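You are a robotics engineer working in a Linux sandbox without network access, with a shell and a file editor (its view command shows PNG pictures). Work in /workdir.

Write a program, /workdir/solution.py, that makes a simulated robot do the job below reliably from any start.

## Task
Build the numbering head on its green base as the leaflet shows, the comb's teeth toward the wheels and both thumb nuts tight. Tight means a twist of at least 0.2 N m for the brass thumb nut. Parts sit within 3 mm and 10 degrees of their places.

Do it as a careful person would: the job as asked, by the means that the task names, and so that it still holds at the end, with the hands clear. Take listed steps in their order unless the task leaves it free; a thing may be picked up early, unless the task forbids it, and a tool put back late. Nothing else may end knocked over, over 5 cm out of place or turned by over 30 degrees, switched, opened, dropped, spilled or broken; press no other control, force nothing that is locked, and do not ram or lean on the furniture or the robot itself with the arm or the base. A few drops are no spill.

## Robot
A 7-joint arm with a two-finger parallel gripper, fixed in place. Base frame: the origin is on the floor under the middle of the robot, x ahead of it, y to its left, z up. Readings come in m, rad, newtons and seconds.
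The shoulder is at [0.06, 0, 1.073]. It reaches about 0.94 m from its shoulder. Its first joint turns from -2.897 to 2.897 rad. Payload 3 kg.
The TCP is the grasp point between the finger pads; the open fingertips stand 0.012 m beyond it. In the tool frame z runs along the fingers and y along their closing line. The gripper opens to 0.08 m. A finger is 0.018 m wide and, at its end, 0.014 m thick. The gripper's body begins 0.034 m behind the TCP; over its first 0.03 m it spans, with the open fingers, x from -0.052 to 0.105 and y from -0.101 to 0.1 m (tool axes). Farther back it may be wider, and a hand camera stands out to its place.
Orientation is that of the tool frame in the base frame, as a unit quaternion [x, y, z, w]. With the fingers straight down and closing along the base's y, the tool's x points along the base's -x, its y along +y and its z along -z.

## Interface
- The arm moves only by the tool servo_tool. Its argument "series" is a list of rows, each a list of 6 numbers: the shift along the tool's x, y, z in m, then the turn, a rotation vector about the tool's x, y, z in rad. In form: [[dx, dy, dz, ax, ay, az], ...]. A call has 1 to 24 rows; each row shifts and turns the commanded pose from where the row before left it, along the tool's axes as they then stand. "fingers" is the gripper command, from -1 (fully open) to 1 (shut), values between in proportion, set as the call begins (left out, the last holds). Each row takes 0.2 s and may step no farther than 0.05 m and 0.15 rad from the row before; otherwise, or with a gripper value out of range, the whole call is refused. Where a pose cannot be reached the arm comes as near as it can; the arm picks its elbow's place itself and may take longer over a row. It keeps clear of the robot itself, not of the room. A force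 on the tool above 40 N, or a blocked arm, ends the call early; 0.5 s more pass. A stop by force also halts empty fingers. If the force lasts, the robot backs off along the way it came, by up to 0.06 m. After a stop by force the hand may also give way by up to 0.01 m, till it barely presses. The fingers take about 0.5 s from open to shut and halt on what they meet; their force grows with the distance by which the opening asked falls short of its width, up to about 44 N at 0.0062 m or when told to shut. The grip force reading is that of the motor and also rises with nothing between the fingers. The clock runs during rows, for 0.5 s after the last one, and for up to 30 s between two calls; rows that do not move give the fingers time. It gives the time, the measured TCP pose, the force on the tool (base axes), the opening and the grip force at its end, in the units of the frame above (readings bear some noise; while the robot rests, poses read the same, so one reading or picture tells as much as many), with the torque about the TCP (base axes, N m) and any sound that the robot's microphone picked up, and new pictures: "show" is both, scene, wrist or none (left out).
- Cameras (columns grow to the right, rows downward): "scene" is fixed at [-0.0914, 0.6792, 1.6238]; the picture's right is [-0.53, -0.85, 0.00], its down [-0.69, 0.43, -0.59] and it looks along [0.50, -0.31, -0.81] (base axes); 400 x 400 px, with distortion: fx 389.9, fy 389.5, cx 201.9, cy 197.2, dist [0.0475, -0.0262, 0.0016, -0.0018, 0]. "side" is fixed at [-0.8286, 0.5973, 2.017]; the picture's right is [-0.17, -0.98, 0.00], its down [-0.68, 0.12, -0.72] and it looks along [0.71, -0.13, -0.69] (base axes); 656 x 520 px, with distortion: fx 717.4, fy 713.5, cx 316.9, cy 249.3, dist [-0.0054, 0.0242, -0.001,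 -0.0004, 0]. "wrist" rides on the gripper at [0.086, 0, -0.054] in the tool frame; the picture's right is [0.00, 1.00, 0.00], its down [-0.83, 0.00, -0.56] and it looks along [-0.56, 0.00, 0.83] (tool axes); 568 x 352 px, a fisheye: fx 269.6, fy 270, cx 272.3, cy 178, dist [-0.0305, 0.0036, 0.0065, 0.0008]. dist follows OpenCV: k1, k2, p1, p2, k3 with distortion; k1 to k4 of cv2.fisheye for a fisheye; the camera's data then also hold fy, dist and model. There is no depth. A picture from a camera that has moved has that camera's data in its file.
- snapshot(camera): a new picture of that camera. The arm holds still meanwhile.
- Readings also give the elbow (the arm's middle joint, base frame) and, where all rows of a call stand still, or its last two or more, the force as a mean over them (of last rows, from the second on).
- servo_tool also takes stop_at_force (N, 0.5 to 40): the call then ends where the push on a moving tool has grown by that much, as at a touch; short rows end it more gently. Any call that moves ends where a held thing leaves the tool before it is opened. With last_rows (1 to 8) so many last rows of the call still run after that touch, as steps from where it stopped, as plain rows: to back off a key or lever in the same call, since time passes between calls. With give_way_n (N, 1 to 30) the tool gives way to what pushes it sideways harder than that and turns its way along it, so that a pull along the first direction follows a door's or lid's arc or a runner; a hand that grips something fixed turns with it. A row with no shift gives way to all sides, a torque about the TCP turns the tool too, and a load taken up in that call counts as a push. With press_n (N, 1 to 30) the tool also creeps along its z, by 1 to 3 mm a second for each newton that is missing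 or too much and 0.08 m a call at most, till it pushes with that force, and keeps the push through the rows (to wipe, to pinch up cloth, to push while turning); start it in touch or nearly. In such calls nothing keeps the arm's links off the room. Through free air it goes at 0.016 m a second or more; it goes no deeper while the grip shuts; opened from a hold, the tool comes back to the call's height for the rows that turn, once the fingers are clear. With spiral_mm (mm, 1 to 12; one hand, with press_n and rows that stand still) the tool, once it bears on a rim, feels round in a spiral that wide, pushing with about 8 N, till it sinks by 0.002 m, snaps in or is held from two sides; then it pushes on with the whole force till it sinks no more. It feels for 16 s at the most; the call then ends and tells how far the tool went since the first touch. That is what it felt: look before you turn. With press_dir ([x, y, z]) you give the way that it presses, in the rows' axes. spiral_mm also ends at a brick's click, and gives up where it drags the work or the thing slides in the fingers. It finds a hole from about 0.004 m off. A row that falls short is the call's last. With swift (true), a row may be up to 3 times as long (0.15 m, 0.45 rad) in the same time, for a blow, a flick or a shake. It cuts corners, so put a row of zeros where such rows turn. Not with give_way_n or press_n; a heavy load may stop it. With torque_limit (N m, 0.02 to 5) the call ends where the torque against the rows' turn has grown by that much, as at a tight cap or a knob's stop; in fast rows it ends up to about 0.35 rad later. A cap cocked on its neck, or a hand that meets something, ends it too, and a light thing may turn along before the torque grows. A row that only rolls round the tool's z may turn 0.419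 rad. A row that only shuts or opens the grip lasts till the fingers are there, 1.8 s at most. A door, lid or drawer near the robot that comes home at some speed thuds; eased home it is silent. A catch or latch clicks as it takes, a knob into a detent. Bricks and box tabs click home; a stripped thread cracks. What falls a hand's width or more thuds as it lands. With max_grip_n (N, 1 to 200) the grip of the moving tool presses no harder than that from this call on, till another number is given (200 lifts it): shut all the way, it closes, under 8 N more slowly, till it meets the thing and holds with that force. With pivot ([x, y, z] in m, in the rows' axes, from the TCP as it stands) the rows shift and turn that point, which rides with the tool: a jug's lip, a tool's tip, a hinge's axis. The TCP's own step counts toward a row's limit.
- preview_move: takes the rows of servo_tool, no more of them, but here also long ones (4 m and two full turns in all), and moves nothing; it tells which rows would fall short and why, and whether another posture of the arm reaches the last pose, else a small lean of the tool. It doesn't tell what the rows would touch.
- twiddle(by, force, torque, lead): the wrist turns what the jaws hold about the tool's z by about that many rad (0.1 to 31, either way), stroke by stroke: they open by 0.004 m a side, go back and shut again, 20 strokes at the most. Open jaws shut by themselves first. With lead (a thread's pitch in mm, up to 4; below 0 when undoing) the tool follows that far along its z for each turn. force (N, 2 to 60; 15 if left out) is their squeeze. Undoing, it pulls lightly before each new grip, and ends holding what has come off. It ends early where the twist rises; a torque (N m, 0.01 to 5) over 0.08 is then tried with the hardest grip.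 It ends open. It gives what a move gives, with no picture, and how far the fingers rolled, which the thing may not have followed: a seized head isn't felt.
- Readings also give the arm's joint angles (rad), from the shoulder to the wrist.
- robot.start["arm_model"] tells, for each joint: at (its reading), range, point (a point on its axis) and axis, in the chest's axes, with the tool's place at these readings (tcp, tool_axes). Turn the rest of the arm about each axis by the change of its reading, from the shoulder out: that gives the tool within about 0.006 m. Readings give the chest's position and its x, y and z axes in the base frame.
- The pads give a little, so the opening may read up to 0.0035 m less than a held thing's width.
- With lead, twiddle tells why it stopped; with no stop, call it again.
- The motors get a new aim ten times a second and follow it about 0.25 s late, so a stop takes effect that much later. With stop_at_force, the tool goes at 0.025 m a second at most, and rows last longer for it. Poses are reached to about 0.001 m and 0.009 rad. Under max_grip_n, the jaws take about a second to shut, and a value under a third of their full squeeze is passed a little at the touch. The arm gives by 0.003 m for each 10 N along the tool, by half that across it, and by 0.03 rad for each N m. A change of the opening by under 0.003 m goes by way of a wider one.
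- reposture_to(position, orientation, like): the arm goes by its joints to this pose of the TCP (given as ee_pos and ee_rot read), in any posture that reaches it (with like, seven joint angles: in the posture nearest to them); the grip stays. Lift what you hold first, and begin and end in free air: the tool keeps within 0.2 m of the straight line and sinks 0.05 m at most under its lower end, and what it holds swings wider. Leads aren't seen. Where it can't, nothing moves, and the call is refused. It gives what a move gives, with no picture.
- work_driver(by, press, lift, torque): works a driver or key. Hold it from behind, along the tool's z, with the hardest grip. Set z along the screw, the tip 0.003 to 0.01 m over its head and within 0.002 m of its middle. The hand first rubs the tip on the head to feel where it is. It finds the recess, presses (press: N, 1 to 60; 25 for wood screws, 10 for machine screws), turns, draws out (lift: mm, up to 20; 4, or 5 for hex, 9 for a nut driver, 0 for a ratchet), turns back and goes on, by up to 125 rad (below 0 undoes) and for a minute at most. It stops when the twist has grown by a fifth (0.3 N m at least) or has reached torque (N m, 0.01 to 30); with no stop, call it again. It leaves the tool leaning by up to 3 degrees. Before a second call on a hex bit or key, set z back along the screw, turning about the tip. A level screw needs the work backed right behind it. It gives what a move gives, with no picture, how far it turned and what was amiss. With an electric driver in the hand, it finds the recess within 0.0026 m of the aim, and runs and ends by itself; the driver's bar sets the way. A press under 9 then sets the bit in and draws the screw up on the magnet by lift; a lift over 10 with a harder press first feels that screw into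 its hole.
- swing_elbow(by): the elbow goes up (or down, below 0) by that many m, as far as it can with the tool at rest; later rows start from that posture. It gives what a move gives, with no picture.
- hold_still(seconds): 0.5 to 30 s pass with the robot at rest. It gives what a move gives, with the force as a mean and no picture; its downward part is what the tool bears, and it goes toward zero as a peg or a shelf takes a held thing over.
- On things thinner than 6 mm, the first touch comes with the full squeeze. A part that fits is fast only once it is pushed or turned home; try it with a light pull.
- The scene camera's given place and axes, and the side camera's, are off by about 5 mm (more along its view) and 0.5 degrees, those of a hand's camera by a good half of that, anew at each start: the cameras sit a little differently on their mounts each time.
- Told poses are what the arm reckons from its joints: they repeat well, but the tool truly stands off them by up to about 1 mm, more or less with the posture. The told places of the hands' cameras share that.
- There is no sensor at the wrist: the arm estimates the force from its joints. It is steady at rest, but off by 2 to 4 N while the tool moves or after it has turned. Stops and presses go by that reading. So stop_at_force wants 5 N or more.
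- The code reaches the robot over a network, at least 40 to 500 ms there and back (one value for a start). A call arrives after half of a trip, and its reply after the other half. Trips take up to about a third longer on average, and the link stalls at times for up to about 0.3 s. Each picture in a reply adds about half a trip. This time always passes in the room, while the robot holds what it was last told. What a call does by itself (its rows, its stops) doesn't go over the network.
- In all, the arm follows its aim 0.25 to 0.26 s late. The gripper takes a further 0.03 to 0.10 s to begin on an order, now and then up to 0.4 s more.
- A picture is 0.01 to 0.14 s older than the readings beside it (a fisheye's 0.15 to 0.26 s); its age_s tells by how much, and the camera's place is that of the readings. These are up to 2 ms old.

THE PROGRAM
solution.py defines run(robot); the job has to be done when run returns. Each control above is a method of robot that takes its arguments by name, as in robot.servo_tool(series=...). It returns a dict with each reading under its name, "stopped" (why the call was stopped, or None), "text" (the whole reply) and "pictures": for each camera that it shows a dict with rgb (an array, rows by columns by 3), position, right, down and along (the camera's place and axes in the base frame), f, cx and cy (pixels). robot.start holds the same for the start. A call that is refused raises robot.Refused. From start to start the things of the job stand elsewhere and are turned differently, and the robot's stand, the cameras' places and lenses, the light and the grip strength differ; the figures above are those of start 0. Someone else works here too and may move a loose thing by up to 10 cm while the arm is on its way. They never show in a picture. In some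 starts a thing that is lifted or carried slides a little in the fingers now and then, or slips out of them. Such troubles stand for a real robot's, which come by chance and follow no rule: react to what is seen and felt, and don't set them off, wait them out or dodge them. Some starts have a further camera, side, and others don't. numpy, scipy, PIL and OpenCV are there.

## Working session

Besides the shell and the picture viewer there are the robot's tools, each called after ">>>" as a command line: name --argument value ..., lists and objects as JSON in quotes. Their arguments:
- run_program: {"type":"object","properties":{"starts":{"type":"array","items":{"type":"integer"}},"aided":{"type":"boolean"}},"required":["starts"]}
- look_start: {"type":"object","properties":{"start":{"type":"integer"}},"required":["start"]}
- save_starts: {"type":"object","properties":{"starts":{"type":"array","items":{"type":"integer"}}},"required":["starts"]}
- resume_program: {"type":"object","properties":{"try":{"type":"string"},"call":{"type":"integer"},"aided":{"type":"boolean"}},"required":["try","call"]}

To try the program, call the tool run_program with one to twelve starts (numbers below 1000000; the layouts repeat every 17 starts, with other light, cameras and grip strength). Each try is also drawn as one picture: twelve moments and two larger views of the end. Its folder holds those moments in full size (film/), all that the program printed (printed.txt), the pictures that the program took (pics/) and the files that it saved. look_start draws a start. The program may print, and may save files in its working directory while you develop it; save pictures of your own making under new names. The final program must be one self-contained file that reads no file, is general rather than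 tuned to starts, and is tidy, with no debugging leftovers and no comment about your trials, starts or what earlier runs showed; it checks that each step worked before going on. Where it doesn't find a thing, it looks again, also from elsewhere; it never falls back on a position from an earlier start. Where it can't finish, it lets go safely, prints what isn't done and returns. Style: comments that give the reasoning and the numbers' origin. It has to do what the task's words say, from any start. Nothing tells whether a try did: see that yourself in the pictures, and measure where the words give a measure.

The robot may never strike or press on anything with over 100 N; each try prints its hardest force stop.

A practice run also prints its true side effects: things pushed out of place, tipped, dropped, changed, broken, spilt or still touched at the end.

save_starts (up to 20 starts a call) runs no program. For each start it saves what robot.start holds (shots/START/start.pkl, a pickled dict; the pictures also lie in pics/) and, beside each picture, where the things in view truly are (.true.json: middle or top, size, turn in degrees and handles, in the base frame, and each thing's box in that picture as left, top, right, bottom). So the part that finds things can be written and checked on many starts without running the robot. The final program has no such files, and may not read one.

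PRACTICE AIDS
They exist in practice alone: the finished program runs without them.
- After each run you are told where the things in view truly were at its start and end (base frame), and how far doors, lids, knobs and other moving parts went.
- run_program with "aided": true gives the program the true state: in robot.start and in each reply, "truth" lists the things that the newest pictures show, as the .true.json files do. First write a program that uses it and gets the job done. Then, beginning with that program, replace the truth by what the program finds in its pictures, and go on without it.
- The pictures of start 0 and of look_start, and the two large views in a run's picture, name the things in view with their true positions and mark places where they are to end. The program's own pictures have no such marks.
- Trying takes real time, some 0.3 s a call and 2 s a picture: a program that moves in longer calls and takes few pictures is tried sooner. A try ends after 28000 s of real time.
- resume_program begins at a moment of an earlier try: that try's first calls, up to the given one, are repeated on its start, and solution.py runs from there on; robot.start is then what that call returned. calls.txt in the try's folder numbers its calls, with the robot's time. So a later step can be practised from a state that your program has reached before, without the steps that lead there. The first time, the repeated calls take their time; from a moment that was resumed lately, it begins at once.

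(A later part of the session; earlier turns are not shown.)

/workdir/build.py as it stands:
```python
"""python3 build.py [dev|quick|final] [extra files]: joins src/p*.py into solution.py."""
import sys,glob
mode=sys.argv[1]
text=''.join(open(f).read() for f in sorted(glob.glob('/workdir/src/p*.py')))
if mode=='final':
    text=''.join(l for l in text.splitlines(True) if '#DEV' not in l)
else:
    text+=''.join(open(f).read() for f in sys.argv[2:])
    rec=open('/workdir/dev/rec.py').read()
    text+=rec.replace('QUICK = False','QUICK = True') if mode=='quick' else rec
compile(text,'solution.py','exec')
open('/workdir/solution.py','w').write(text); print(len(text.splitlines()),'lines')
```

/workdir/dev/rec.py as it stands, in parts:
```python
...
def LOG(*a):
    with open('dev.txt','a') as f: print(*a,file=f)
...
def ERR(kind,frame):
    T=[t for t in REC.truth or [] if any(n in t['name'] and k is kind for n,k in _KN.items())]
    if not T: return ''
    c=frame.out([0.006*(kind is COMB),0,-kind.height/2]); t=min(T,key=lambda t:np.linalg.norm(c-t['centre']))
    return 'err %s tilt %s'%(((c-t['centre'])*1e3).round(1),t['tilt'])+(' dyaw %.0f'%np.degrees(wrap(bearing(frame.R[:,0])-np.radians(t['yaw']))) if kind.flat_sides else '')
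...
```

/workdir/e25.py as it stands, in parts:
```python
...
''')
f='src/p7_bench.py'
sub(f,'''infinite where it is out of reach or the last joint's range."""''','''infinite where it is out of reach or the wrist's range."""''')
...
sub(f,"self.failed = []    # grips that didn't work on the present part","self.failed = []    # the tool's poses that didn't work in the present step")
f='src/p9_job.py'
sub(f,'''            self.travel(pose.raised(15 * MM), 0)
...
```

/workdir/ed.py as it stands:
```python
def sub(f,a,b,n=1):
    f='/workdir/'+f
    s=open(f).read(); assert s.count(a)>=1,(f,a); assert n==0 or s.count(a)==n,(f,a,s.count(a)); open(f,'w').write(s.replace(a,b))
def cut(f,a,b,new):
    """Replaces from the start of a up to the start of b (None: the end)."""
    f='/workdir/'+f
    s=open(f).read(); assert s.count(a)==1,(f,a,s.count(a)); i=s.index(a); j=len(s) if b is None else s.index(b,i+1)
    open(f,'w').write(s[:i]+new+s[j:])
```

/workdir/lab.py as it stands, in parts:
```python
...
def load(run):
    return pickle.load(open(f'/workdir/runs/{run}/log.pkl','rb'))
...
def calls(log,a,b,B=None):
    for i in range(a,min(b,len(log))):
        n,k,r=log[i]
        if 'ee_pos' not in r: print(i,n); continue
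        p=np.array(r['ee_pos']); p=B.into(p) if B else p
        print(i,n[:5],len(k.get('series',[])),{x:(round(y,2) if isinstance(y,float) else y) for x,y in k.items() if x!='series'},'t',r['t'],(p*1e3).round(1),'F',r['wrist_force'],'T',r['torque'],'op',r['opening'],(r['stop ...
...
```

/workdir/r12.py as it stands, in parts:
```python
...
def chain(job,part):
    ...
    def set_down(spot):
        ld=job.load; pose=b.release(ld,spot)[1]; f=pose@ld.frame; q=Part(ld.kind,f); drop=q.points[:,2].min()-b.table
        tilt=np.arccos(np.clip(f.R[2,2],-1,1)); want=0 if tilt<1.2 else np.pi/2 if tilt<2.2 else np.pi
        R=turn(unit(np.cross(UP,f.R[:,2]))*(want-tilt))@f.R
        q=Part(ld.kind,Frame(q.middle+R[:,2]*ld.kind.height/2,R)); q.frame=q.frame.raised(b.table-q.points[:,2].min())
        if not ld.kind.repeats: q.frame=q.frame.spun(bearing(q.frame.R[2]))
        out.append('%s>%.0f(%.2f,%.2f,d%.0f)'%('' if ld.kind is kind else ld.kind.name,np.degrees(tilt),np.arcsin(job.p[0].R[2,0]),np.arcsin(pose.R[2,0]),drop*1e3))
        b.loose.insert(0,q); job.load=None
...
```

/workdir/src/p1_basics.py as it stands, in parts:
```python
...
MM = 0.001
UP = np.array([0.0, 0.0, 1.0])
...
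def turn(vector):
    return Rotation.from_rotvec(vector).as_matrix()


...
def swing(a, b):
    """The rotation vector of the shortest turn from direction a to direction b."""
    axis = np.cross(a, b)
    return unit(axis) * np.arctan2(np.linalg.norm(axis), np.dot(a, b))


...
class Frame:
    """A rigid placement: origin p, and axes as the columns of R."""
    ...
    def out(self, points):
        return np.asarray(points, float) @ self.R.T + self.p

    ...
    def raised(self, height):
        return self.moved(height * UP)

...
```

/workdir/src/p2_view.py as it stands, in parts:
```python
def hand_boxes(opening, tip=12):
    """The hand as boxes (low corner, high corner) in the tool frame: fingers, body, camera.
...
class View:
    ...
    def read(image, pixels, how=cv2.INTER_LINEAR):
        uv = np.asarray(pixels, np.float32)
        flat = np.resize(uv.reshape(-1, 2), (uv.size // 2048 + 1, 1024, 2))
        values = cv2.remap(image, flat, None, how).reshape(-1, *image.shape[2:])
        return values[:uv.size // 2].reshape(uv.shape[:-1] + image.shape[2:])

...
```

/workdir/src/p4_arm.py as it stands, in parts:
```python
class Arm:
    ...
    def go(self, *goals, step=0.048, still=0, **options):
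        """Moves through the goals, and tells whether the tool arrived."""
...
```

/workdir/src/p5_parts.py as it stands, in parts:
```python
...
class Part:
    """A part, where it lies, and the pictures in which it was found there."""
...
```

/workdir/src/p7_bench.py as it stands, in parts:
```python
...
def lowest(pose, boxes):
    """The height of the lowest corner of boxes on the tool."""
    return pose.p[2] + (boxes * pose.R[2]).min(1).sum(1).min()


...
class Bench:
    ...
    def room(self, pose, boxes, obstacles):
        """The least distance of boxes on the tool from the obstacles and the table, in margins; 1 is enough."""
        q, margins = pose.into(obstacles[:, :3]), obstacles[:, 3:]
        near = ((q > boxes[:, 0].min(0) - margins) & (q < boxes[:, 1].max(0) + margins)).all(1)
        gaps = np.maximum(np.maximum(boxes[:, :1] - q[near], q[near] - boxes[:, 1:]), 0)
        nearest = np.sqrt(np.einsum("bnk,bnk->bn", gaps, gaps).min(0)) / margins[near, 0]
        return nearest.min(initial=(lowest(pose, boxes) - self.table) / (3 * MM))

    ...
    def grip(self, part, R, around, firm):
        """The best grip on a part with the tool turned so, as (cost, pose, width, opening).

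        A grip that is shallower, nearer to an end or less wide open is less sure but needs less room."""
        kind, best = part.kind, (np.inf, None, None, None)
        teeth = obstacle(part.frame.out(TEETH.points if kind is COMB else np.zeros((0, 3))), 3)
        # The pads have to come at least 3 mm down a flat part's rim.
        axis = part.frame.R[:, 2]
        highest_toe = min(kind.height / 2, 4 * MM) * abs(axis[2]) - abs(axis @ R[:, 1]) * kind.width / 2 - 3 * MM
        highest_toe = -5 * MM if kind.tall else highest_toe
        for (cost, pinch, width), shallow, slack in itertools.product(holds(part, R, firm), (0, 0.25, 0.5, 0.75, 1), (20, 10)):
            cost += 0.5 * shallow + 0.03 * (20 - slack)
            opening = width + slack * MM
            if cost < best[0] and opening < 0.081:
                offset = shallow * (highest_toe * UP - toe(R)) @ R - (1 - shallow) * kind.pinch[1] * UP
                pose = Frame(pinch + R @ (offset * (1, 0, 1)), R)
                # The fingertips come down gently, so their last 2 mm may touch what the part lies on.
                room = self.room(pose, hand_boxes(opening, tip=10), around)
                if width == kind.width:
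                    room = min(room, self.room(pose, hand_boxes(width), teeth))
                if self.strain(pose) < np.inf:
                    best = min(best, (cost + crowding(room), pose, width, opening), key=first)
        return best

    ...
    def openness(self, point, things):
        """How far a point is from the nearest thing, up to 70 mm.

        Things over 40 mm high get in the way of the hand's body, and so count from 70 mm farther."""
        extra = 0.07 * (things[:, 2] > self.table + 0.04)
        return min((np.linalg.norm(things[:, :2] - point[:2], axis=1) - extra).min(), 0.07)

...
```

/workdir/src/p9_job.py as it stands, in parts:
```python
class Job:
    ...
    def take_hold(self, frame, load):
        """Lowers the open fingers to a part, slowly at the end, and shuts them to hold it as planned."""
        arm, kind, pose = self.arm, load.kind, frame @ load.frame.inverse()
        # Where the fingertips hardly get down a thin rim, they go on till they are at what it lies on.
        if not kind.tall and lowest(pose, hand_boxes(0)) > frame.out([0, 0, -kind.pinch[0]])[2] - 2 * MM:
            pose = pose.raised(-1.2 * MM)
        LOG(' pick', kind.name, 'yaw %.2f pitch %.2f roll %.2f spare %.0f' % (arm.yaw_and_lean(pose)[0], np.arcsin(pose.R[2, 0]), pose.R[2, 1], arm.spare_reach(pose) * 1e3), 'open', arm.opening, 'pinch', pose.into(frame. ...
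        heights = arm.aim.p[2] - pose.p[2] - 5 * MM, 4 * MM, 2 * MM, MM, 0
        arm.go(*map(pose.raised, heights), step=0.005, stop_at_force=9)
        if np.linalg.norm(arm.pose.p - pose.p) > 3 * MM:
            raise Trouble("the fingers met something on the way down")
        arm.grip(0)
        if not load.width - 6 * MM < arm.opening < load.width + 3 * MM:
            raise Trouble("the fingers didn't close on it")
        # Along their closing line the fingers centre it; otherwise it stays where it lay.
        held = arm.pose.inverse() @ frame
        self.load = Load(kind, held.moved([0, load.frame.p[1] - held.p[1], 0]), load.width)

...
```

```bash
cd /workdir && python3 - <<'EOF'
from ed import *
sub('src/p7_bench.py','self.room(pose, hand_boxes(width), teeth)','self.room(pose, hand_boxes(width, tip=10), teeth)')
sub('r12.py',"        q=Part(ld.kind,Frame(q.middle","        if ld.kind.flat_sides and want==np.pi/2:\n            k=np.argmax(abs(R[2,:2])); R=turn(swing(R[:,k],UP*np.sign(R[2,k])))@R\n        q=Part(ld.kind,Frame(q.middle")
EOF
time python3 r12.py "i in (8,24,32,42,'c45','c220')"
```

```text
8 111 ratchet [-221  139  -16] tilt 180: >180(0.00,0.00,d2) >93(0.88,-0.63,d6) direct(0.59) 4s
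24 116 ratchet [-58 104 -28] tilt 180: >93(-0.49,1.02,d12) direct(0.59) 3s
32 118 ratchet [-158   25  -28] tilt 180: >180(0.00,0.00,d2) >180(-0.00,-0.00,d2) >93(-0.49,1.02,d12) direct(0.59) 5s
42 123 ratchet [-123   56  -28] tilt 180: >180(0.00,0.00,d2) >93(-0.49,1.02,d12) direct(-0.59) 4s
c45 136 ratchet [-35  22   1] tilt 19: sleeve>0(0.00,0.00,d0) drag direct(-0.51) 23s
c220 136 comb [ 144 -163  -15] tilt 90: drag >90(-0.33,-0.15,d0) >11(-0.29,1.08,d-0) direct(0.00) 11s
c45 151 ratchet [-152    3  -28] tilt 180: >180(0.00,0.00,d2) >93(0.88,-0.63,d6) direct(0.59) 4s
real	0m33.135s
user	0m57.037s
sys	0m0.627s
```

```bash
cd /workdir && python3 - <<'EOF'
from ed import *
sub('src/p7_bench.py','''"""How far a point is from the nearest thing, up to 70 mm.''','''"""How far a point is from the nearest thing, up to 0.1 m.''')
sub('src/p7_bench.py','''axis=1) - extra).min(), 0.07)''','''axis=1) - extra).min(), 0.1)''')
EOF
python3 r12.py "i in (8,24,32,42,'c45','c220',4,12,28)"; python3 build.py quick dev/resume.py dev/t10.py
```

```text
4 111 comb [-32 -76  -5] tilt 66: >90(-0.42,0.00,d0) >0(-0.49,1.08,d-0) direct(-0.00) 6s
8 111 ratchet [-221  139  -16] tilt 180: >180(0.00,0.00,d2) >93(0.88,-0.63,d6) direct(0.69) 4s
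12 115 comb [115 -88 -19] tilt 90: >90(0.00,0.00,d2) >3(-0.49,1.02,d2) direct(-0.00) 4s
24 116 ratchet [-58 104 -28] tilt 180: >93(-0.49,1.02,d12) direct(0.69) 3s
28 116 umb nut [ 22 -52   2] tilt 160: >160(-0.45,-0.45,d0) >93(0.88,-0.63,d8) >31(0.49,-0.54,d-0) direct(0.00) 11s
32 118 ratchet [-158   25  -28] tilt 180: >180(0.00,0.00,d2) >93(0.79,-0.73,d18) direct(0.79) 4s
42 123 ratchet [-123   56  -28] tilt 180: >180(0.00,0.00,d2) >93(-0.49,1.02,d12) direct(-0.59) 3s
c45 136 ratchet [-35  22   1] tilt 19: sleeve>0(0.00,0.00,d0) drag direct(-0.51) 22s
c220 136 comb [ 144 -163  -15] tilt 90: drag >90(-0.33,-0.15,d0) >90(0.00,0.00,d2) >11(0.69,-0.68,d-0) direct(-0.00) 9s
c45 151 ratchet [-152    3  -28] tilt 180: >180(0.00,0.00,d2) >93(0.88,-0.63,d6) direct(0.59) 4s
1876 lines
```

>>> resume_program --try "018_start151" --call 38 --aided true

```text
start 151: the program ran to its end; ended at 428 s after 155 calls; force stops 2, the hardest at 40 N; side effects: none; picture: runs/022_start151/film.png
truly, at the start (base frame, m): black ratchet middle [0.499, 0.358, 0.763], turned -73.0 degrees; steel number wheel middle [0.136, 0.727, 0.765], turned -48.0 degrees; black ratchet middle [0.517, 0.297, 0.763], turned -60.0 degrees; steel number wheel middle [0.183, 0.675, 0.765], turned 24.0 degrees; black ratchet middle [0.536, 0.236, 0.763], turned -47.0 degrees; steel number wheel middle [0.23, 0.623, 0.765], turned 96.0 degrees; black ratchet middle [0.56, 0.377, 0.763], turned -34.0 degrees; steel number wheel middle [0.189, 0.774, 0.765], turned 168.0 degrees; black ratchet middle [0.579, 0.315, 0.763], turned -21.0 degrees; steel number wheel middle [0.282, 0.669, 0.765], turned -120.0 degrees; brass letter wheel middle [0.235, 0.722, 0.765], turned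 -48.0 degrees; blue pawl comb middle [0.168, 0.53, 0.775], turned -9.0 degrees; brass sleeve middle [0.34, 0.84, 0.775], turned -153.0 degrees; red top plate middle [0.648, 0.434, 0.759], turned -51.0 degrees; brass thumb nut middle [0.826, 0.26, 0.747], turned -76.0 degrees; brass thumb nut middle [0.721, 0.33, 0.747], turned -121.0 degrees
truly, at the end (base frame, m): black ratchet middle [0.499, 0.358, 0.763], turned -73.0 degrees; steel number wheel middle [0.136, 0.727, 0.765], turned -48.0 degrees; black ratchet middle [0.517, 0.297, 0.763], turned -60.0 degrees; steel number wheel middle [0.183, 0.675, 0.765], turned 24.0 degrees; black ratchet middle [0.437, 0.536, 0.772], turned 91.0 degrees; steel number wheel middle [0.23, 0.623, 0.765], turned 96.0 degrees; black ratchet middle [0.56, 0.377, 0.763], turned -34.0 degrees; steel number wheel middle [0.189, 0.774, 0.765], turned 168.0 degrees; black ratchet middle [0.579, 0.315, 0.763], turned -21.0 degrees; steel number wheel middle [0.282, 0.669, 0.765], turned -120.0 degrees; brass letter wheel middle [0.235, 0.722, 0.765], turned -48.0 degrees; blue pawl comb middle [0.168, 0.53, 0.775], turned -9.0 degrees; brass sleeve middle [0.34, 0.84, 0.775], turned -153.0 degrees; red top plate middle [0.648, 0.434, 0.759], turned -51.0 degrees; brass thumb nut middle [0.826, 0.26, 0.747], turned -76.0 degrees; brass thumb nut middle [0.721, 0.33, 0.747], turned -121.0 degrees
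resumed (np.float64(0.2449489742783135), '018_start151', 38)
solution.py:1325: RuntimeWarning: invalid value encountered in arccos
  LOG('  inspect', kind.name, bench.base.into(point) * 1e3, 'sup %.2f' % score, has_colour(kind, views, frame), 'tilt %.0f' % np.degrees(np.arccos(part.frame.R[2, 2])), ERR(kind, part.frame), 'call', len(REC.log) - 1)  #DEV
black ratchet: the fingers didn't close on it
black ratchet: the fingers didn't close on it
fitted black ratchet
```

>>> resume_program --try "018_start146" --call 153 --aided true

```text
start 146: the program ran to its end; ended at 356 s after 47 calls; force stops 0; side effects: none; picture: runs/023_start146/film.png
truly, at the start (base frame, m): black ratchet middle [0.296, 0.221, 0.763], turned -45.0 degrees; steel number wheel middle [0.061, 0.582, 0.765], turned -74.0 degrees; black ratchet middle [0.341, 0.175, 0.763], turned -32.0 degrees; steel number wheel middle [0.081, 0.515, 0.765], turned -2.0 degrees; black ratchet middle [0.385, 0.129, 0.763], turned -19.0 degrees; steel number wheel middle [0.1, 0.448, 0.765], turned 70.0 degrees; black ratchet middle [0.341, 0.265, 0.763], turned -6.0 degrees; steel number wheel middle [0.128, 0.602, 0.765], turned 142.0 degrees; black ratchet middle [0.386, 0.22, 0.763], turned 7.0 degrees; steel number wheel middle [0.167, 0.467, 0.765], turned -146.0 degrees; brass letter wheel middle [0.148, 0.535, 0.765], turned -74.0 degrees; blue pawl comb middle [0.391, 0.67, 0.775], turned -137.0 degrees; brass sleeve middle [0.338, 0.523, 0.775], turned -47.0 degrees; red top plate middle [0.546, 0.324, 0.759], turned -69.0 degrees; brass thumb nut middle [0.611, 0.155, 0.747], turned -98.0 degrees; brass thumb nut middle [0.546, 0.141, 0.747], turned 80.0 degrees
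truly, at the end (base frame, m): black ratchet middle [0.366, 0.394, 0.772], turned -23.0 degrees; steel number wheel middle [0.061, 0.582, 0.765], turned -74.0 degrees; black ratchet middle [0.366, 0.395, 0.784], turned -73.0 degrees; steel number wheel middle [0.081, 0.515, 0.765], turned -2.0 degrees; black ratchet middle [0.385, 0.129, 0.763], turned -19.0 degrees; steel number wheel middle [0.366, 0.394, 0.778], turned 123.0 degrees; black ratchet middle [0.341, 0.265, 0.763], turned -6.0 degrees; steel number wheel middle [0.128, 0.602, 0.765], turned 142.0 degrees; black ratchet middle [0.386, 0.22, 0.763], turned 7.0 degrees; steel number wheel middle [0.167, 0.467, 0.765], turned -146.0 degrees; brass letter wheel middle [0.148, 0.535, 0.765], turned -74.0 degrees; blue pawl comb middle [0.391, 0.67, 0.775], turned -137.0 degrees; brass sleeve middle [0.397, 0.363, 0.805], turned -82.0 degrees; red top plate middle [0.546, 0.324, 0.759], turned -69.0 degrees; brass thumb nut middle [0.611, 0.155, 0.747], turned -98.0 degrees; brass thumb nut middle [0.546, 0.141, 0.747], turned 80.0 degrees
resumed (np.float64(0.2999999999999947), '018_start146', 153)
fitted sleeve
```

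```bash
cd /workdir && cut -c1-200 runs/022_start151/dev.txt; echo; cut -c1-200 runs/023_start146/dev.txt
```

```text
  base sup 0.73 [ 0.26 -0.15  0.17] 0.0
  spots [0.65 0.15 0.07]
  inspect black ratchet [-156.    4.  -27.] sup 0.58 True tilt 180 err [-0.8 -1.  -1.6] tilt 180 call 12
 hover black ratchet sup 0.53 [-0.6   0.42  0.5 ] err [-1.4 -0.6 -1.1] tilt 180
 pick black ratchet yaw 0.61 pitch 0.00 roll 0.00 spare 138 open 0.0399 pinch [-0.  -0.   9.8] call 14
 hand sup 0.77 [ 0.48  0.36 -0.41] [-0.   -0.02 -3.63] err [ 0.1  0.1 -0.2] tilt 180 op 0.0258
 set down black ratchet tilt 180 low 1.4 pitch -0.00 None
   NEW black ratchet [317. 406. 742.] yaw -122.0 tilt 180 call 25
  inspect black ratchet [ -7.31 176.59 -26.59] sup 0.62 True tilt nan err [ 0.3 -0.7 -1.6] tilt 180 call 29
 hover black ratchet sup 0.61 [0.75 0.6  1.35] err [ 1.1 -0.1 -0.2] tilt 180
 pick black ratchet yaw -1.35 pitch -0.49 roll -0.00 spare 343 open 0.05 pinch [ 6.96 -0.   10.06] call 32
TROUBLE black ratchet the fingers didn't close on it call 34 None
  base sup 0.74 [0.25 0.52 0.41] 0.0
  spots [0.57 0.07]
  inspect black ratchet [ -8. 176. -27.] sup 0.61 True tilt nan err [ 0.2 -0.6 -1.6] tilt 180 call 48
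 hover black ratchet sup 0.64 [-0.58  0.62  0.99] err [-0.4  0.1 -0.6] tilt 180
 pick black ratchet yaw -0.10 pitch -0.49 roll 0.00 spare 340 open 0.05 pinch [ 6.96 -0.   10.06] call 50
 hand sup 0.45 [ 0.56  0.09 -0.32] [2.05 0.39 3.76] err [ 0.1 -1.9 -4.6] tilt 92 op 0.0264
 set down black ratchet tilt 93 low 9.1 pitch 1.01 None
   NEW black ratchet [391. 330. 753.] yaw -151.0 tilt 90 call 62
  inspect black ratchet [-113.06  183.92   -5.37] sup 0.58 True tilt 90 err [-0.6 -0.6 -0.2] tilt 90 call 66
 hover black ratchet sup 0.63 [-0.09 -0.32  0.28] err [-0.7 -1.   0.1] tilt 90
 pick black ratchet yaw 0.45 pitch -0.58 roll 0.17 spare 293 open 0.05 pinch [6.35 0.   9.54] call 68
 hand sup 0.71 [-0.93  0.78  0.8 ] [10.57  1.58 -7.29] err [ 0.2 -0.6 -1.2] tilt 3 op 0.0264
 hand sup 0.74 [ 0.42  0.09 -0.35] [ 0.55  0.37 -0.4 ] err [-0.3 -1.4 -0.2] tilt 5 op 0.0264
 set down black ratchet tilt 3 low 13.0 pitch 0.89 None
  inspect black ratchet [ -7.05 176.23 -14.09] sup 0.60 True tilt 0 err [-0.1 -1.1 -1.6] tilt 0 call 86
 hover black ratchet sup 0.64 [0.63 0.8  0.82] err [ 0.5 -0.3 -0.7] tilt 0
 pick black ratchet yaw -1.09 pitch 0.00 roll -0.00 spare 295 open 0.05 pinch [-0.   0.   9.8] call 89
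TROUBLE black ratchet the fingers didn't close on it call 91 None
   NEW black ratchet [307. 429. 742.] yaw -128.0 tilt 180 call 95
  base sup 0.73 [-0.39 -0.44  0.05] -0.1
  spots [0.53 0.09 0.06 0.05]
  inspect black ratchet [ 16. 168. -27.] sup 0.59 True tilt 180 err [ 0.3 -0.4 -1.6] tilt 180 call 105
 hover black ratchet sup 0.62 [-0.4   0.39  0.97] err [-0.1 -0.  -0.6] tilt 180
 pick black ratchet yaw -0.23 pitch -0.49 roll -0.00 spare 331 open 0.0496 pinch [ 6.96 -0.   10.06] call 107
 hand sup 0.55 [ 1.02  0.01 -0.94] [2.58 0.19 4.79] err [-0.4 -1.2 -1.6] tilt 93 op 0.0265
 set down black ratchet tilt 94 low 10.8 pitch 1.01 None
   NEW black ratchet [380. 339. 753.] yaw -148.0 tilt 90 call 119
  inspect black ratchet [-99.99 183.74  -3.69] sup 0.55 True tilt 90 err [-0.2 -0.9 -0.2] tilt 90 call 123
 hover black ratchet sup 0.70 [-0.3  -0.38  0.54] err [-0.5 -1.2  0.3] tilt 90
 pick black ratchet yaw 0.50 pitch -0.29 roll 0.17 spare 291 open 0.0496 pinch [2.46 0.   7.58] call 125
 hand sup 0.64 [-0.08  0.39 -0.46] [-0.14  1.56  0.04] err [-0.4  0.1  0.1] tilt 41 op 0.0296
 set down black ratchet tilt 41 low 1.8 pitch 0.54 None
   NEW black ratchet [308. 419. 742.] yaw 100.0 tilt 0 call 136
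  inspect black ratchet [  6.54 177.24 -16.98] sup 0.61 True tilt 0 err [ 0.7 -1.3 -1.6] tilt 0 call 140
 hover black ratchet sup 0.63 [-0.24  0.8   0.69] err [ 0.5 -0.5 -0.9] tilt 0
 pick black ratchet yaw -0.15 pitch 0.00 roll 0.00 spare 289 open 0.05 pinch [-0.  -0.   9.8] call 142
 hand sup 0.79 [ 0.21  0.32 -0.57] [-0.03  0.14  3.37] err [-0.1 -0.4 -0.3] tilt 0 op 0.026
  base sup 0.83 [-0.19 -0.12  0.12] 0.0
 thread True depth 40.0 drop 44 F [1.9, 0.8, 1.1] yaw -0.17
  base sup 0.81 [-0.1  -0.09  0.12] 0.0
 seat sup 0.56 [0.13 0.03 0.64] False err [ 0.5 -0.5 -0.9] tilt 0 t 421.6
 seat sup 0.56 [0.13 0.03 0.64] False err [ 0.5 -0.5 -0.9] tilt 0 t 421.6
  base sup 0.73 [-0.22  0.01  0.02] -0.0
 seat sup 0.48 [-0.06  0.02  0.65] True err [ 0.5 -0.7 -0.9] tilt 0 t 425.4
END t 428.2 cpu 31

  base sup 0.73 [ 0.03  0.05 -0.08] -0.0
  spots [0.27]
  inspect sleeve [  -8. -116.  -27.] sup 0.53 True tilt 90 err [-0.4  0.1  1. ] tilt 90 call 12
 hover sleeve sup 0.64 [-0.52 -0.53 -0.27] err [-1.  -0.4  0.8] tilt 90
 pick sleeve yaw -0.83 pitch -0.00 roll -0.01 spare 165 open 0.08 pinch [ 7. 21.  4.] call 15
 hand sup 0.93 [-0.1   0.19  3.04] [-0.12 -0.85  0.  ] err [-0.8  0.5 -0.3] tilt 90 op 0.0704
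 hand sup 0.93 [-0.04  0.02  0.01] [-0.05 -0.39  0.  ] err [-0.7  0.3  0.4] tilt 91 op 0.0704
 set down sleeve tilt 90 low 0.6 pitch 0.02 None
   NEW brass sleeve [227. 675. 749.] yaw -12.0 tilt 90 call 28
  inspect sleeve [297.26 -98.71 -19.36] sup 0.78 True tilt 90 err [-0.5 -0.7  1.2] tilt 90 call 32
 hover sleeve sup 0.76 [-0.23 -0.41 -0.49] err [-0.7 -1.1  0.7] tilt 90
 pick sleeve yaw -0.75 pitch -0.48 roll 0.00 spare 131 open 0.04 pinch [ 46.15   0.   -15.71] call 35
 hand sup 0.69 [ 0.32 -0.01  0.47] [-0.19 -0.31  0.  ] err [0.4 0.2 0.7] tilt 180 op 0.0183
  base sup 0.88 [0.12 0.12 0.07] 0.0
 thread True depth 57.3 drop 28 F [-0.6, -0.5, -0.6] yaw -1.86
   NEW brass sleeve [397. 363. 805.] yaw -82.0 tilt 180 call 46
  base sup 0.69 [0.28 0.07 0.09] -0.1
 seat sup 0.72 [ 0.64 -0.54  0.46] True err [-0.3  0.8 -0.5] tilt 180 t 353.5
END t 355.8 cpu 20
```

```bash
cd /workdir && python3 - <<'EOF'
exec(open('lab.py').read())
log,notes=load('022_start151')
for a,b in ((13,18),(30,37),(49,54),(78,94),(141,146)): calls(log,a,b); print()
print([ (i,r['stopped']) for i,(n,k,r) in enumerate(log) if r.get('stopped')])
print([t for t in log[86][2]['truth'] if 'ratchet' in t['name']][:3])
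EOF
```

```text
13 servo 16 {'fingers': 0.01} t 108.4 [542.  425.2 772.6] F [-0.6, -0.2, 0.1] T [0.05, 0.01, -0.13] op 0.0399  
14 snapshot
15 servo 8 {'stop_at_force': 9} t 111.2 [541.6 425.8 751.6] F [1.4, -0.2, 2.6] T [0.14, 0.21, 0.13] op 0.0399  
16 servo 2 {'fingers': 1.0, 'max_grip_n': 200} t 112.6 [541.9 426.  752.1] F [2.3, -0.7, 3.9] T [0.25, 0.19, 0.08] op 0.026  
17 servo 2 {} t 113.8 [541.4 425.1 766. ] F [1.2, -0.7, -2.2] T [0.23, 0.03, 0.03] op 0.026  

30 servo 24 {'fingers': -0.24} t 147.7 [319.1 406.5 853.2] F [-0.8, 1.6, -1.1] T [-0.13, -0.06, -0.15] op 0.05  
31 servo 7 {'fingers': -0.24} t 149.9 [318.8 405.6 776.1] F [-1.9, -0.6, -0.6] T [0.11, -0.3, 0.04] op 0.05  
32 snapshot
33 servo 8 {'stop_at_force': 9} t 152.7 [318.9 406.2 754.7] F [-0.1, -0.7, 4.2] T [0.05, 0.25, -0.18] op 0.05  
34 servo 2 {'fingers': 1.0, 'max_grip_n': 200} t 153.7 [319.  405.5 755.1] F [1.8, -0.7, -0.1] T [0.0, 0.27, -0.14] op 0.0433 stopped in row 1: the force on the too 
35 servo 2 {'fingers': -0.08, 'max_grip_n': 200} t 154.8 [319.  405.6 755.1] F [1.6, -0.8, -0.1] T [-0.04, 0.26, -0.15] op 0.0433  
36 servo 5 {} t 156.6 [319.1 406.1 784.9] F [3.0, -0.7, 0.1] T [0.06, 0.43, -0.11] op 0.0433  

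49 servo 23 {'fingers': -0.24} t 189.3 [316.6 406.7 775.7] F [-1.1, 1.2, 0.2] T [-0.02, 0.06, -0.31] op 0.05  
50 snapshot
51 servo 8 {'stop_at_force': 9} t 192.2 [317.2 407.  754.5] F [1.4, 1.0, 2.6] T [-0.22, 0.28, 0.3] op 0.05  
52 servo 2 {'fingers': 1.0, 'max_grip_n': 200} t 194.1 [316.8 406.9 754.5] F [1.0, 1.1, 3.6] T [-0.25, 0.26, 0.19] op 0.0262  
53 servo 2 {} t 195.2 [316.6 406.8 769.1] F [1.2, 0.1, -0.5] T [-0.03, 0.17, 0.09] op 0.0262  

78 servo 2 {'fingers': -0.04, 'max_grip_n': 200} t 251.7 [307.  417.1 756.6] F [0.2, -0.2, -0.3] T [-0.05, 0.04, 0.09] op 0.0415  
79 servo 11 {} t 254.7 [307.1 416.2 887.4] F [-0.6, -0.6, -3.2] T [-0.18, -0.18, -0.09] op 0.0415  
80 servo 24 {'fingers': -1.0} t 260.3 [307.  409.8 872.9] F [0.8, -1.6, -2.2] T [-0.02, 0.11, -0.2] op 0.0801  
81 servo 5 {'fingers': -1.0} t 262.1 [307.1 408.7 871.8] F [1.6, -3.2, -3.0] T [0.25, 0.19, -0.19] op 0.0801  
82 snapshot
83 servo 19 {'fingers': -1.0} t 267.1 [318.  395.7 870.9] F [-1.9, 1.3, -1.5] T [-0.23, -0.1, -0.1] op 0.0801  
84 snapshot
85 servo 20 {'fingers': -1.0} t 272.4 [324.8 411.1 871.5] F [-0.7, 0.4, -0.8] T [-0.05, -0.09, -0.03] op 0.0801  
86 snapshot
87 servo 24 {'fingers': -0.24} t 280.6 [316.8 406.  840.9] F [-1.5, -1.6, -2.7] T [-0.06, -0.02, -0.16] op 0.05  
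88 servo 4 {'fingers': -0.24} t 282.1 [316.8 405.2 772.8] F [0.6, 0.0, -1.6] T [-0.16, 0.12, -0.11] op 0.05  
89 snapshot
90 servo 8 {'stop_at_force': 9} t 285.0 [317.7 407.3 752. ] F [-0.2, -3.6, 3.1] T [0.47, 0.11, 0.08] op 0.05  
91 servo 2 {'fingers': 1.0, 'max_grip_n': 200} t 286.0 [317.5 407.3 752.1] F [0.8, -1.0, 0.7] T [0.15, -0.01, -0.04] op 0.0456 stopped in row 1: the force on the too 
92 servo 2 {'fingers': -0.14, 'max_grip_n': 200} t 287.1 [317.5 407.4 752.1] F [0.5, -1.6, 1.5] T [0.24, 0.0, -0.01] op 0.0456  
93 servo 5 {} t 288.9 [317.9 407.5 782. ] F [-1.1, -0.7, -0.8] T [0.23, -0.19, 0.07] op 0.0456  

141 servo 21 {'fingers': -0.24} t 405.3 [308.8 417.2 772.2] F [-1.9, 2.5, -0.8] T [-0.14, -0.17, -0.03] op 0.05  
142 snapshot
143 servo 8 {'stop_at_force': 9} t 408.1 [308.8 418.7 751.9] F [-1.5, -1.1, 2.0] T [0.1, -0.08, 0.06] op 0.0502  
144 servo 2 {'fingers': 1.0, 'max_grip_n': 200} t 409.5 [309.  418.8 752.1] F [-2.6, -1.5, 3.7] T [-0.08, -0.18, 0.0] op 0.026  
145 servo 2 {} t 410.7 [308.2 418.8 765.6] F [-1.3, 0.3, -4.0] T [-0.2, -0.08, 0.03] op 0.026  

[(34, 'stopped in row 1: the force on the tool passed its limit at 40 N (the readings are from after the stop); the commanded pose is now the measured one'), (91, 'stopped in row 1: the force on the tool passed its limit at 40 N (the readings are from after the stop); the commanded pose is now the measured one')]
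[{'name': 'black ratchet', 'centre': [0.499, 0.358, 0.763], 'size': [0.031, 0.027, 0.004], 'yaw': -73.0, 'tilt': 0, 'foot_top_z': [0.761, 0.765]}, {'name': 'black ratchet', 'centre': [0.517, 0.297, 0.763], 'size': [0.031, 0.027, 0.004], 'yaw': -60.0, 'tilt': 0, 'foot_top_z': [0.761, 0.765]}, {'name': 'black ratchet', 'centre': [0.317, 0.407, 0.742], 'size': [0.031, 0.027, 0.004], 'yaw': -171.0, 'tilt': 0, 'foot_top_z': [0.74, 0.744]}]
```

```bash
cd /workdir && grep -h "^calibrated" runs/01[5-8]*/dev.txt | cut -c1-90
```

```text
calibrated [436.87 394.57 769.82] [ 84.56   1.22 -55.38] [0.73 0.76 0.73 0.63 0.74 0.76 0.
calibrated [330.82 571.42 768.81] [ 86.3    0.41 -59.51] [0.71 0.78 0.71 0.67 0.78 0.79 0.
calibrated [507.76 465.29 769.13] [ 84.74  -0.14 -55.82] [0.73 0.76 0.75 0.64 0.7  0.79 0.
calibrated [472.44 501.13 770.29] [ 86.43  -0.65 -53.17] [0.74 0.74 0.76 0.67 0.68 0.79 0.
calibrated [436.83 394.57 769.27] [ 84.79   1.21 -54.79] [0.73 0.74 0.68 0.67 0.76 0.73 0.
calibrated [331.04 500.41 769.6 ] [ 81.64  -1.75 -55.55] [0.78 0.74 0.74 0.73 0.74 0.79 0.
calibrated [260.3  500.18 769.56] [ 84.3   -0.67 -50.63] [0.77 0.79 0.76 0.69 0.77 0.81 0.
calibrated [402.63 500.24 768.94] [ 89.66   1.89 -55.6 ] [0.74 0.76 0.69 0.65 0.76 0.8  0.
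calibrated [331.13 571.44 769.64] [ 87.23   2.27 -57.38] [0.75 0.79 0.73 0.64 0.73 0.82 0.
calibrated [436.73 394.41 769.54] [ 89.32   2.21 -55.7 ] [0.73 0.76 0.73 0.67 0.79 0.79 0.
calibrated [437.12 395.08 770.36] [ 79.58  -0.26 -53.33] [0.75 0.7  0.69 0.56 0.61 0.74 0.
calibrated [472.03 500.74 769.29] [ 86.45   1.74 -58.68] [0.76 0.78 0.75 0.68 0.77 0.81 0.
calibrated [366.5  394.64 769.18] [ 89.14  -1.29 -61.18] [0.76 0.75 0.77 0.7  0.73 0.82 0.
calibrated [436.5  394.53 768.82] [ 89.17  -0.53 -58.11] [0.75 0.8  0.79 0.7  0.81 0.82 0.
calibrated [437.25 465.51 769.75] [ 85.52   0.82 -56.35] [0.72 0.75 0.75 0.67 0.72 0.81 0.
calibrated [366.18 394.56 769.02] [ 85.47  -0.75 -55.98] [0.76 0.79 0.76 0.67 0.78 0.81 0.
calibrated [437.09 535.34 768.44] [ 85.68  -0.08 -51.13] [0.76 0.77 0.8  0.65 0.76 0.81 0.
```

```bash
cd /workdir && python3 - <<'EOF'
from ed import *
sub('src/p9_job.py','''        # Where the fingertips hardly get down a thin rim, they go on till they are at what it lies on.
        if not kind.tall and lowest(pose, hand_boxes(0)) > frame.out([0, 0, -kind.pinch[0]])[2] - 2 * MM:
            pose = pose.raised(-1.2 * MM)
''','')
sub('src/p9_job.py','''        arm.grip(0)
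        if not load.width - 6''','''        if not kind.tall and lowest(pose, hand_boxes(0)) > frame.out([0, 0, -kind.pinch[0]])[2] - 2 * MM:
            # The fingertips hardly get down a thin rim, so they feel for what it lies on. They keep
            # just clear of that and shut slowly: their rubber would catch on it and flip the part.
            arm.go(pose.raised(-6 * MM), step=0.002, stop_at_force=6)
            LOG('  felt', (arm.pose.p - pose.p) * 1e3, 'tips over table %.1f' % ((lowest(arm.pose, hand_boxes(0)) - self.bench.table) * 1e3), arm.now["wrist_force"])  #DEV
            arm.go(arm.pose.raised(0.6 * MM))
            arm.grip(0, force=7)
            LOG('  slow', (arm.pose.p - pose.p) * 1e3, arm.opening, arm.now["wrist_force"], arm.now["stopped"])  #DEV
        arm.grip(0)
        if not load.width - 6''')
sub('src/p9_job.py',"np.degrees(np.arccos(part.frame.R[2, 2])), ERR","np.degrees(np.arccos(np.clip(part.frame.R[2, 2], -1, 1))), ERR")
EOF
python3 build.py quick dev/resume.py dev/t10.py
```

```text
1881 lines
```

>>> resume_program --try "018_start151" --call 38 --aided true

```text
start 151: the program ran to its end; ended at 280 s after 91 calls; force stops 0; side effects: none; picture: runs/024_start151/film.png
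truly, at the start (base frame, m): black ratchet middle [0.499, 0.358, 0.763], turned -73.0 degrees; steel number wheel middle [0.136, 0.727, 0.765], turned -48.0 degrees; black ratchet middle [0.517, 0.297, 0.763], turned -60.0 degrees; steel number wheel middle [0.183, 0.675, 0.765], turned 24.0 degrees; black ratchet middle [0.536, 0.236, 0.763], turned -47.0 degrees; steel number wheel middle [0.23, 0.623, 0.765], turned 96.0 degrees; black ratchet middle [0.56, 0.377, 0.763], turned -34.0 degrees; steel number wheel middle [0.189, 0.774, 0.765], turned 168.0 degrees; black ratchet middle [0.579, 0.315, 0.763], turned -21.0 degrees; steel number wheel middle [0.282, 0.669, 0.765], turned -120.0 degrees; brass letter wheel middle [0.235, 0.722, 0.765], turned -48.0 degrees; blue pawl comb middle [0.168, 0.53, 0.775], turned -9.0 degrees; brass sleeve middle [0.34, 0.84, 0.775], turned -153.0 degrees; red top plate middle [0.648, 0.434, 0.759], turned -51.0 degrees; brass thumb nut middle [0.826, 0.26, 0.747], turned -76.0 degrees; brass thumb nut middle [0.721, 0.33, 0.747], turned -121.0 degrees
truly, at the end (base frame, m): black ratchet middle [0.499, 0.358, 0.763], turned -73.0 degrees; steel number wheel middle [0.136, 0.727, 0.765], turned -48.0 degrees; black ratchet middle [0.517, 0.297, 0.763], turned -60.0 degrees; steel number wheel middle [0.183, 0.675, 0.765], turned 24.0 degrees; black ratchet middle [0.438, 0.536, 0.772], turned 121.0 degrees; steel number wheel middle [0.23, 0.623, 0.765], turned 96.0 degrees; black ratchet middle [0.56, 0.377, 0.763], turned -34.0 degrees; steel number wheel middle [0.189, 0.774, 0.765], turned 168.0 degrees; black ratchet middle [0.579, 0.315, 0.763], turned -21.0 degrees; steel number wheel middle [0.282, 0.669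, 0.765], turned -120.0 degrees; brass letter wheel middle [0.235, 0.722, 0.765], turned -48.0 degrees; blue pawl comb middle [0.168, 0.53, 0.775], turned -9.0 degrees; brass sleeve middle [0.34, 0.84, 0.775], turned -153.0 degrees; red top plate middle [0.648, 0.434, 0.759], turned -51.0 degrees; brass thumb nut middle [0.826, 0.26, 0.747], turned -76.0 degrees; brass thumb nut middle [0.721, 0.33, 0.747], turned -121.0 degrees
resumed (np.float64(0.2449489742783135), '018_start151', 38)
fitted black ratchet
```

>>> resume_program --try "018_start136" --call 78 --aided true

```text
start 136: the program ran to its end; ended at 309 s after 55 calls; force stops 0; side effects: none; picture: runs/025_start136/film.png
truly, at the start (base frame, m): black ratchet middle [0.469, 0.184, 0.763], turned -34.0 degrees; steel number wheel middle [0.115, 0.501, 0.765], turned -22.0 degrees; black ratchet middle [0.522, 0.148, 0.763], turned -21.0 degrees; steel number wheel middle [0.18, 0.475, 0.765], turned 50.0 degrees; black ratchet middle [0.575, 0.111, 0.763], turned -8.0 degrees; steel number wheel middle [0.245, 0.449, 0.765], turned 122.0 degrees; black ratchet middle [0.505, 0.236, 0.763], turned 5.0 degrees; steel number wheel middle [0.141, 0.566, 0.765], turned -166.0 degrees; black ratchet middle [0.558, 0.2, 0.763], turned 18.0 degrees; steel number wheel middle [0.271, 0.514, 0.765], turned -94.0 degrees; brass letter wheel middle [0.206, 0.54, 0.765], turned -22.0 degrees; blue pawl comb middle [0.425, 0.75, 0.775], turned 95.0 degrees; brass sleeve middle [0.361, 0.338, 0.775], turned 53.0 degrees; red top plate middle [0.619, 0.317, 0.759], turned -53.0 degrees; brass thumb nut middle [0.478, 0.072, 0.747], turned -31.0 degrees; brass thumb nut middle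 [0.698, 0.245, 0.747], turned -7.0 degrees
truly, at the end (base frame, m): black ratchet middle [0.447, 0.354, 0.77], turned -45.0 degrees; steel number wheel middle [0.115, 0.501, 0.765], turned -22.0 degrees; black ratchet middle [0.438, 0.395, 0.772], turned 50.0 degrees; steel number wheel middle [0.18, 0.475, 0.765], turned 50.0 degrees; black ratchet middle [0.575, 0.111, 0.763], turned -8.0 degrees; steel number wheel middle [0.437, 0.394, 0.778], turned 106.0 degrees; black ratchet middle [0.505, 0.236, 0.763], turned 5.0 degrees; steel number wheel middle [0.141, 0.566, 0.765], turned -166.0 degrees; black ratchet middle [0.558, 0.2, 0.763], turned 18.0 degrees; steel number wheel middle [0.271, 0.514, 0.765], turned -94.0 degrees; brass letter wheel middle [0.206, 0.54, 0.765], turned -22.0 degrees; blue pawl comb middle [0.425, 0.75, 0.775], turned 95.0 degrees; brass sleeve middle [0.257, 0.665, 0.775], turned 83.0 degrees; red top plate middle [0.619, 0.317, 0.759], turned -53.0 degrees; brass thumb nut middle [0.478, 0.072, 0.747], turned -31.0 degrees; brass thumb nut middle [0.698, 0.245, 0.747], turned -7.0 degrees
resumed (np.float64(0.223606797750004), '018_start136', 78)
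fitted steel wheel
```

```bash
cd /workdir && cut -c1-200 runs/024_start151/dev.txt; echo; cut -c1-200 runs/025_start136/dev.txt | head -80
```

```text
  base sup 0.73 [0.13 0.   0.16] -0.1
  spots [0.64 0.19 0.07 0.06]
  inspect black ratchet [-156.    4.  -27.] sup 0.57 True tilt 180 err [-0.8 -1.  -1.6] tilt 180 call 12
 hover black ratchet sup 0.53 [-0.53  0.42  0.56] err [-1.3 -0.6 -1. ] tilt 180
 pick black ratchet yaw 0.61 pitch -0.00 roll 0.00 spare 138 open 0.0399 pinch [ 0. -0. 11.] call 14
   short stopped in row 3: the force on the tool changed by as much as was asked; the commanded pose now lies on the row's line, as far along as the tool got [-0.03 -0.19 -5.6   0.   -0.   -1.3 ] [0.1
  felt [ 0.15  0.12 -0.4 ] tips over table 1.2 [0.1, -1.1, 0.2]
  slow [ 0.25  0.02 -0.4 ] 0.0267 [-0.8, -1.1, 0.1] None
 hand sup 0.73 [ 0.66  0.38 -0.62] [ 0.01  0.25 -2.89] err [-0.2 -0.2 -0.5] tilt 180 op 0.0262
 set down black ratchet tilt 180 low 3.1 pitch -0.00 None
   NEW black ratchet [317. 406. 742.] yaw -122.0 tilt 180 call 28
  inspect black ratchet [ -7.41 176.78 -24.82] sup 0.60 True tilt 180 err [ 0.2 -0.6 -1.6] tilt 180 call 32
 hover black ratchet sup 0.61 [1.06 0.89 1.17] err [ 1.3  0.3 -0.4] tilt 180
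 pick black ratchet yaw -1.34 pitch -0.49 roll 0.00 spare 344 open 0.05 pinch [ 7.53  0.   11.12] call 35
   short stopped in row 3: the force on the tool changed by as much as was asked; the commanded pose now lies on the row's line, as far along as the tool got [-2.51  0.22 -5.5  -1.18 -0.68  3.36] [-0.
  felt [-0.44  0.04  0.04] tips over table 1.5 [-0.1, -0.3, 2.2]
  slow [-0.34  0.04  0.04] 0.0303 [0.4, 0.4, 0.3] None
 hand sup 0.60 [ 0.55  0.3  -1.45] [0.19 0.12 0.38] err [-0.5 -1.2  0.6] tilt 93 op 0.0298
 set down black ratchet tilt 93 low 9.7 pitch 1.02 None
   NEW black ratchet [387. 327. 753.] yaw 31.0 tilt 90 call 50
  inspect black ratchet [-114.05  182.94   -4.8 ] sup 0.57 True tilt 90 err [ 0.1 -0.8  0.5] tilt 90 call 54
 hover black ratchet sup 0.61 [ 0.06 -0.21 -0.35] err [ 0.2 -1.   0.1] tilt 90
 pick black ratchet yaw 0.55 pitch -0.59 roll -0.04 spare 326 open 0.0496 pinch [ 4.75 -0.    8.63] call 56
 hand sup 0.74 [-0.38  0.41  0.35] [-0.4  -0.15  0.26] err [-0.2 -1.5 -0.4] tilt 3 op 0.0299
 set down black ratchet tilt 4 low 15.1 pitch 0.92 None
  inspect black ratchet [ -7.95 176.54 -11.97] sup 0.61 True tilt 0 err [-0.1 -0.8 -1.6] tilt 0 call 72
 hover black ratchet sup 0.67 [-0.    0.15  0.7 ] err [-0.1 -0.6 -0.9] tilt 0
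 pick black ratchet yaw -0.69 pitch -0.00 roll 0.00 spare 296 open 0.05 pinch [ 0. -0. 11.] call 75
   short stopped in row 2: the force on the tool changed by as much as was asked; the commanded pose now lies on the row's line, as far along as the tool got [-0.58 -0.2  -5.96 -1.04  1.71 -3.81] [-0.
  felt [ 0.44  0.43 -0.04] tips over table 1.6 [-0.7, -0.6, 1.5]
  slow [0.44 0.53 0.26] 0.0298 [-0.7, -1.5, 1.6] None
 hand sup 0.68 [-0.18  0.31 -0.65] [-0.03  0.37 -0.51] err [ 0.1 -0.4 -0.6] tilt 0 op 0.0292
  base sup 0.81 [-0.13 -0.51  0.04] -0.0
 thread True depth 42.1 drop 42 F [0.3, 0.1, 0.6] yaw -0.34
  base sup 0.83 [-0.24  0.16  0.14] 0.0
 seat sup 0.53 [ 0.49 -0.27 -0.07] False err [-0.  -0.9 -1.6] tilt 0 t 273.3
 seat sup 0.54 [ 0.47 -0.64  0.88] False err [-0.  -1.2 -0.7] tilt 0 t 273.3
  base sup 0.72 [-0.1  -0.18  0.03] -0.1
 seat sup 0.48 [ 0.2  -0.35  0.43] True err [-0.1 -0.9 -1.1] tilt 0 t 276.9
END t 279.7 cpu 18

  base sup 0.64 [0.   0.43 0.14] -0.2
  spots [0.55 0.18 0.13 0.09 0.07 0.07]
  inspect steel wheel [20. 28.  9.] sup 0.79 True tilt 19 err [-0.7  0.3 -0.5] tilt 161 call 12
 hover sleeve sup 0.75 [-0.21  0.13  0.34] err [-0.9  0.3  0.1] tilt 0
 pick sleeve yaw -0.85 pitch 0.00 roll 0.00 spare 334 open 0.04 pinch [0. 0. 4.] call 15
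 hand sup 0.91 [ 0.5   0.09 -0.66] [0.09 0.24 0.  ] err [-1.  -0.3  0.4] tilt 0 op 0.0196
   short stopped in row 2: the force on the tool changed by as much as was asked; the commanded pose now lies on the row's line, as far along as the tool got [ 0.06 -0.24 -2.55  0.12 -2.09  3.48] [0.1
 set down sleeve tilt 0 low 1.5 pitch -0.01 stopped in row 2: the force on the tool changed by as much as was asked; the commanded pose now lies on the row's line, as far along as the tool got
   NEW brass sleeve [257. 665. 775.] yaw 83.0 tilt 0 call 26
  inspect sleeve [318.1  -63.14   6.55] sup 0.87 True tilt 0 err [-0.4 -0.1 -1.2] tilt 0 call 30
 drag steel wheel yaw -0.85 pitch -0.50 [18.14 22.53  3.63] [-0.05 29.    0.  ] call 30
   short stopped in row 9: the force on the tool changed by as much as was asked; the commanded pose now lies on the row's line, as far along as the tool got [-1.9   0.27 -2.87 -1.59  0.94 -2.03] [0.0
  touch [0.01 0.39 0.43] [0.0, -1.0, 0.5]
  dragged [ 0.52  0.3  -3.97] [0.5, -1.6, 0.7] None
   NEW steel number wheel [398. 384. 770.] yaw 47.0 tilt 170 call 37
  inspect steel wheel [18.1  42.83  3.63] sup 0.78 True tilt 9 err [-0.3 -0.3 -0.6] tilt 170 call 41
 hover steel wheel sup 0.73 [0.17 0.29 0.62] err [-0.1 -0.   0. ] tilt 170
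 pick steel wheel yaw -1.10 pitch -0.55 roll 0.04 spare 339 open 0.058 pinch [ 6.37  0.   11.1 ] call 44
 hand sup 0.69 [-0.79  0.14  0.23] [-0.02 -0.05  0.  ] err [-0.1  0.7 -0.7] tilt 179 op 0.0368
  base sup 0.75 [-0.12 -0.96  0.3 ] 0.1
 thread True depth 31.6 drop 48 F [-1.4, -0.2, 0.2] yaw -0.03
   NEW steel number wheel [437. 394. 778.] yaw 106.0 tilt 180 call 54
  base sup 0.75 [0.14 0.35 0.31] -0.0
 seat sup 0.71 [-0.1  -0.2   0.23] True err [-0.7  0.5 -0.9] tilt 180 t 306.1
END t 308.8 cpu 36
```

```bash
cd /workdir && python3 build.py dev && cp -r src bak/src_0550
```

```text
1818 lines
```

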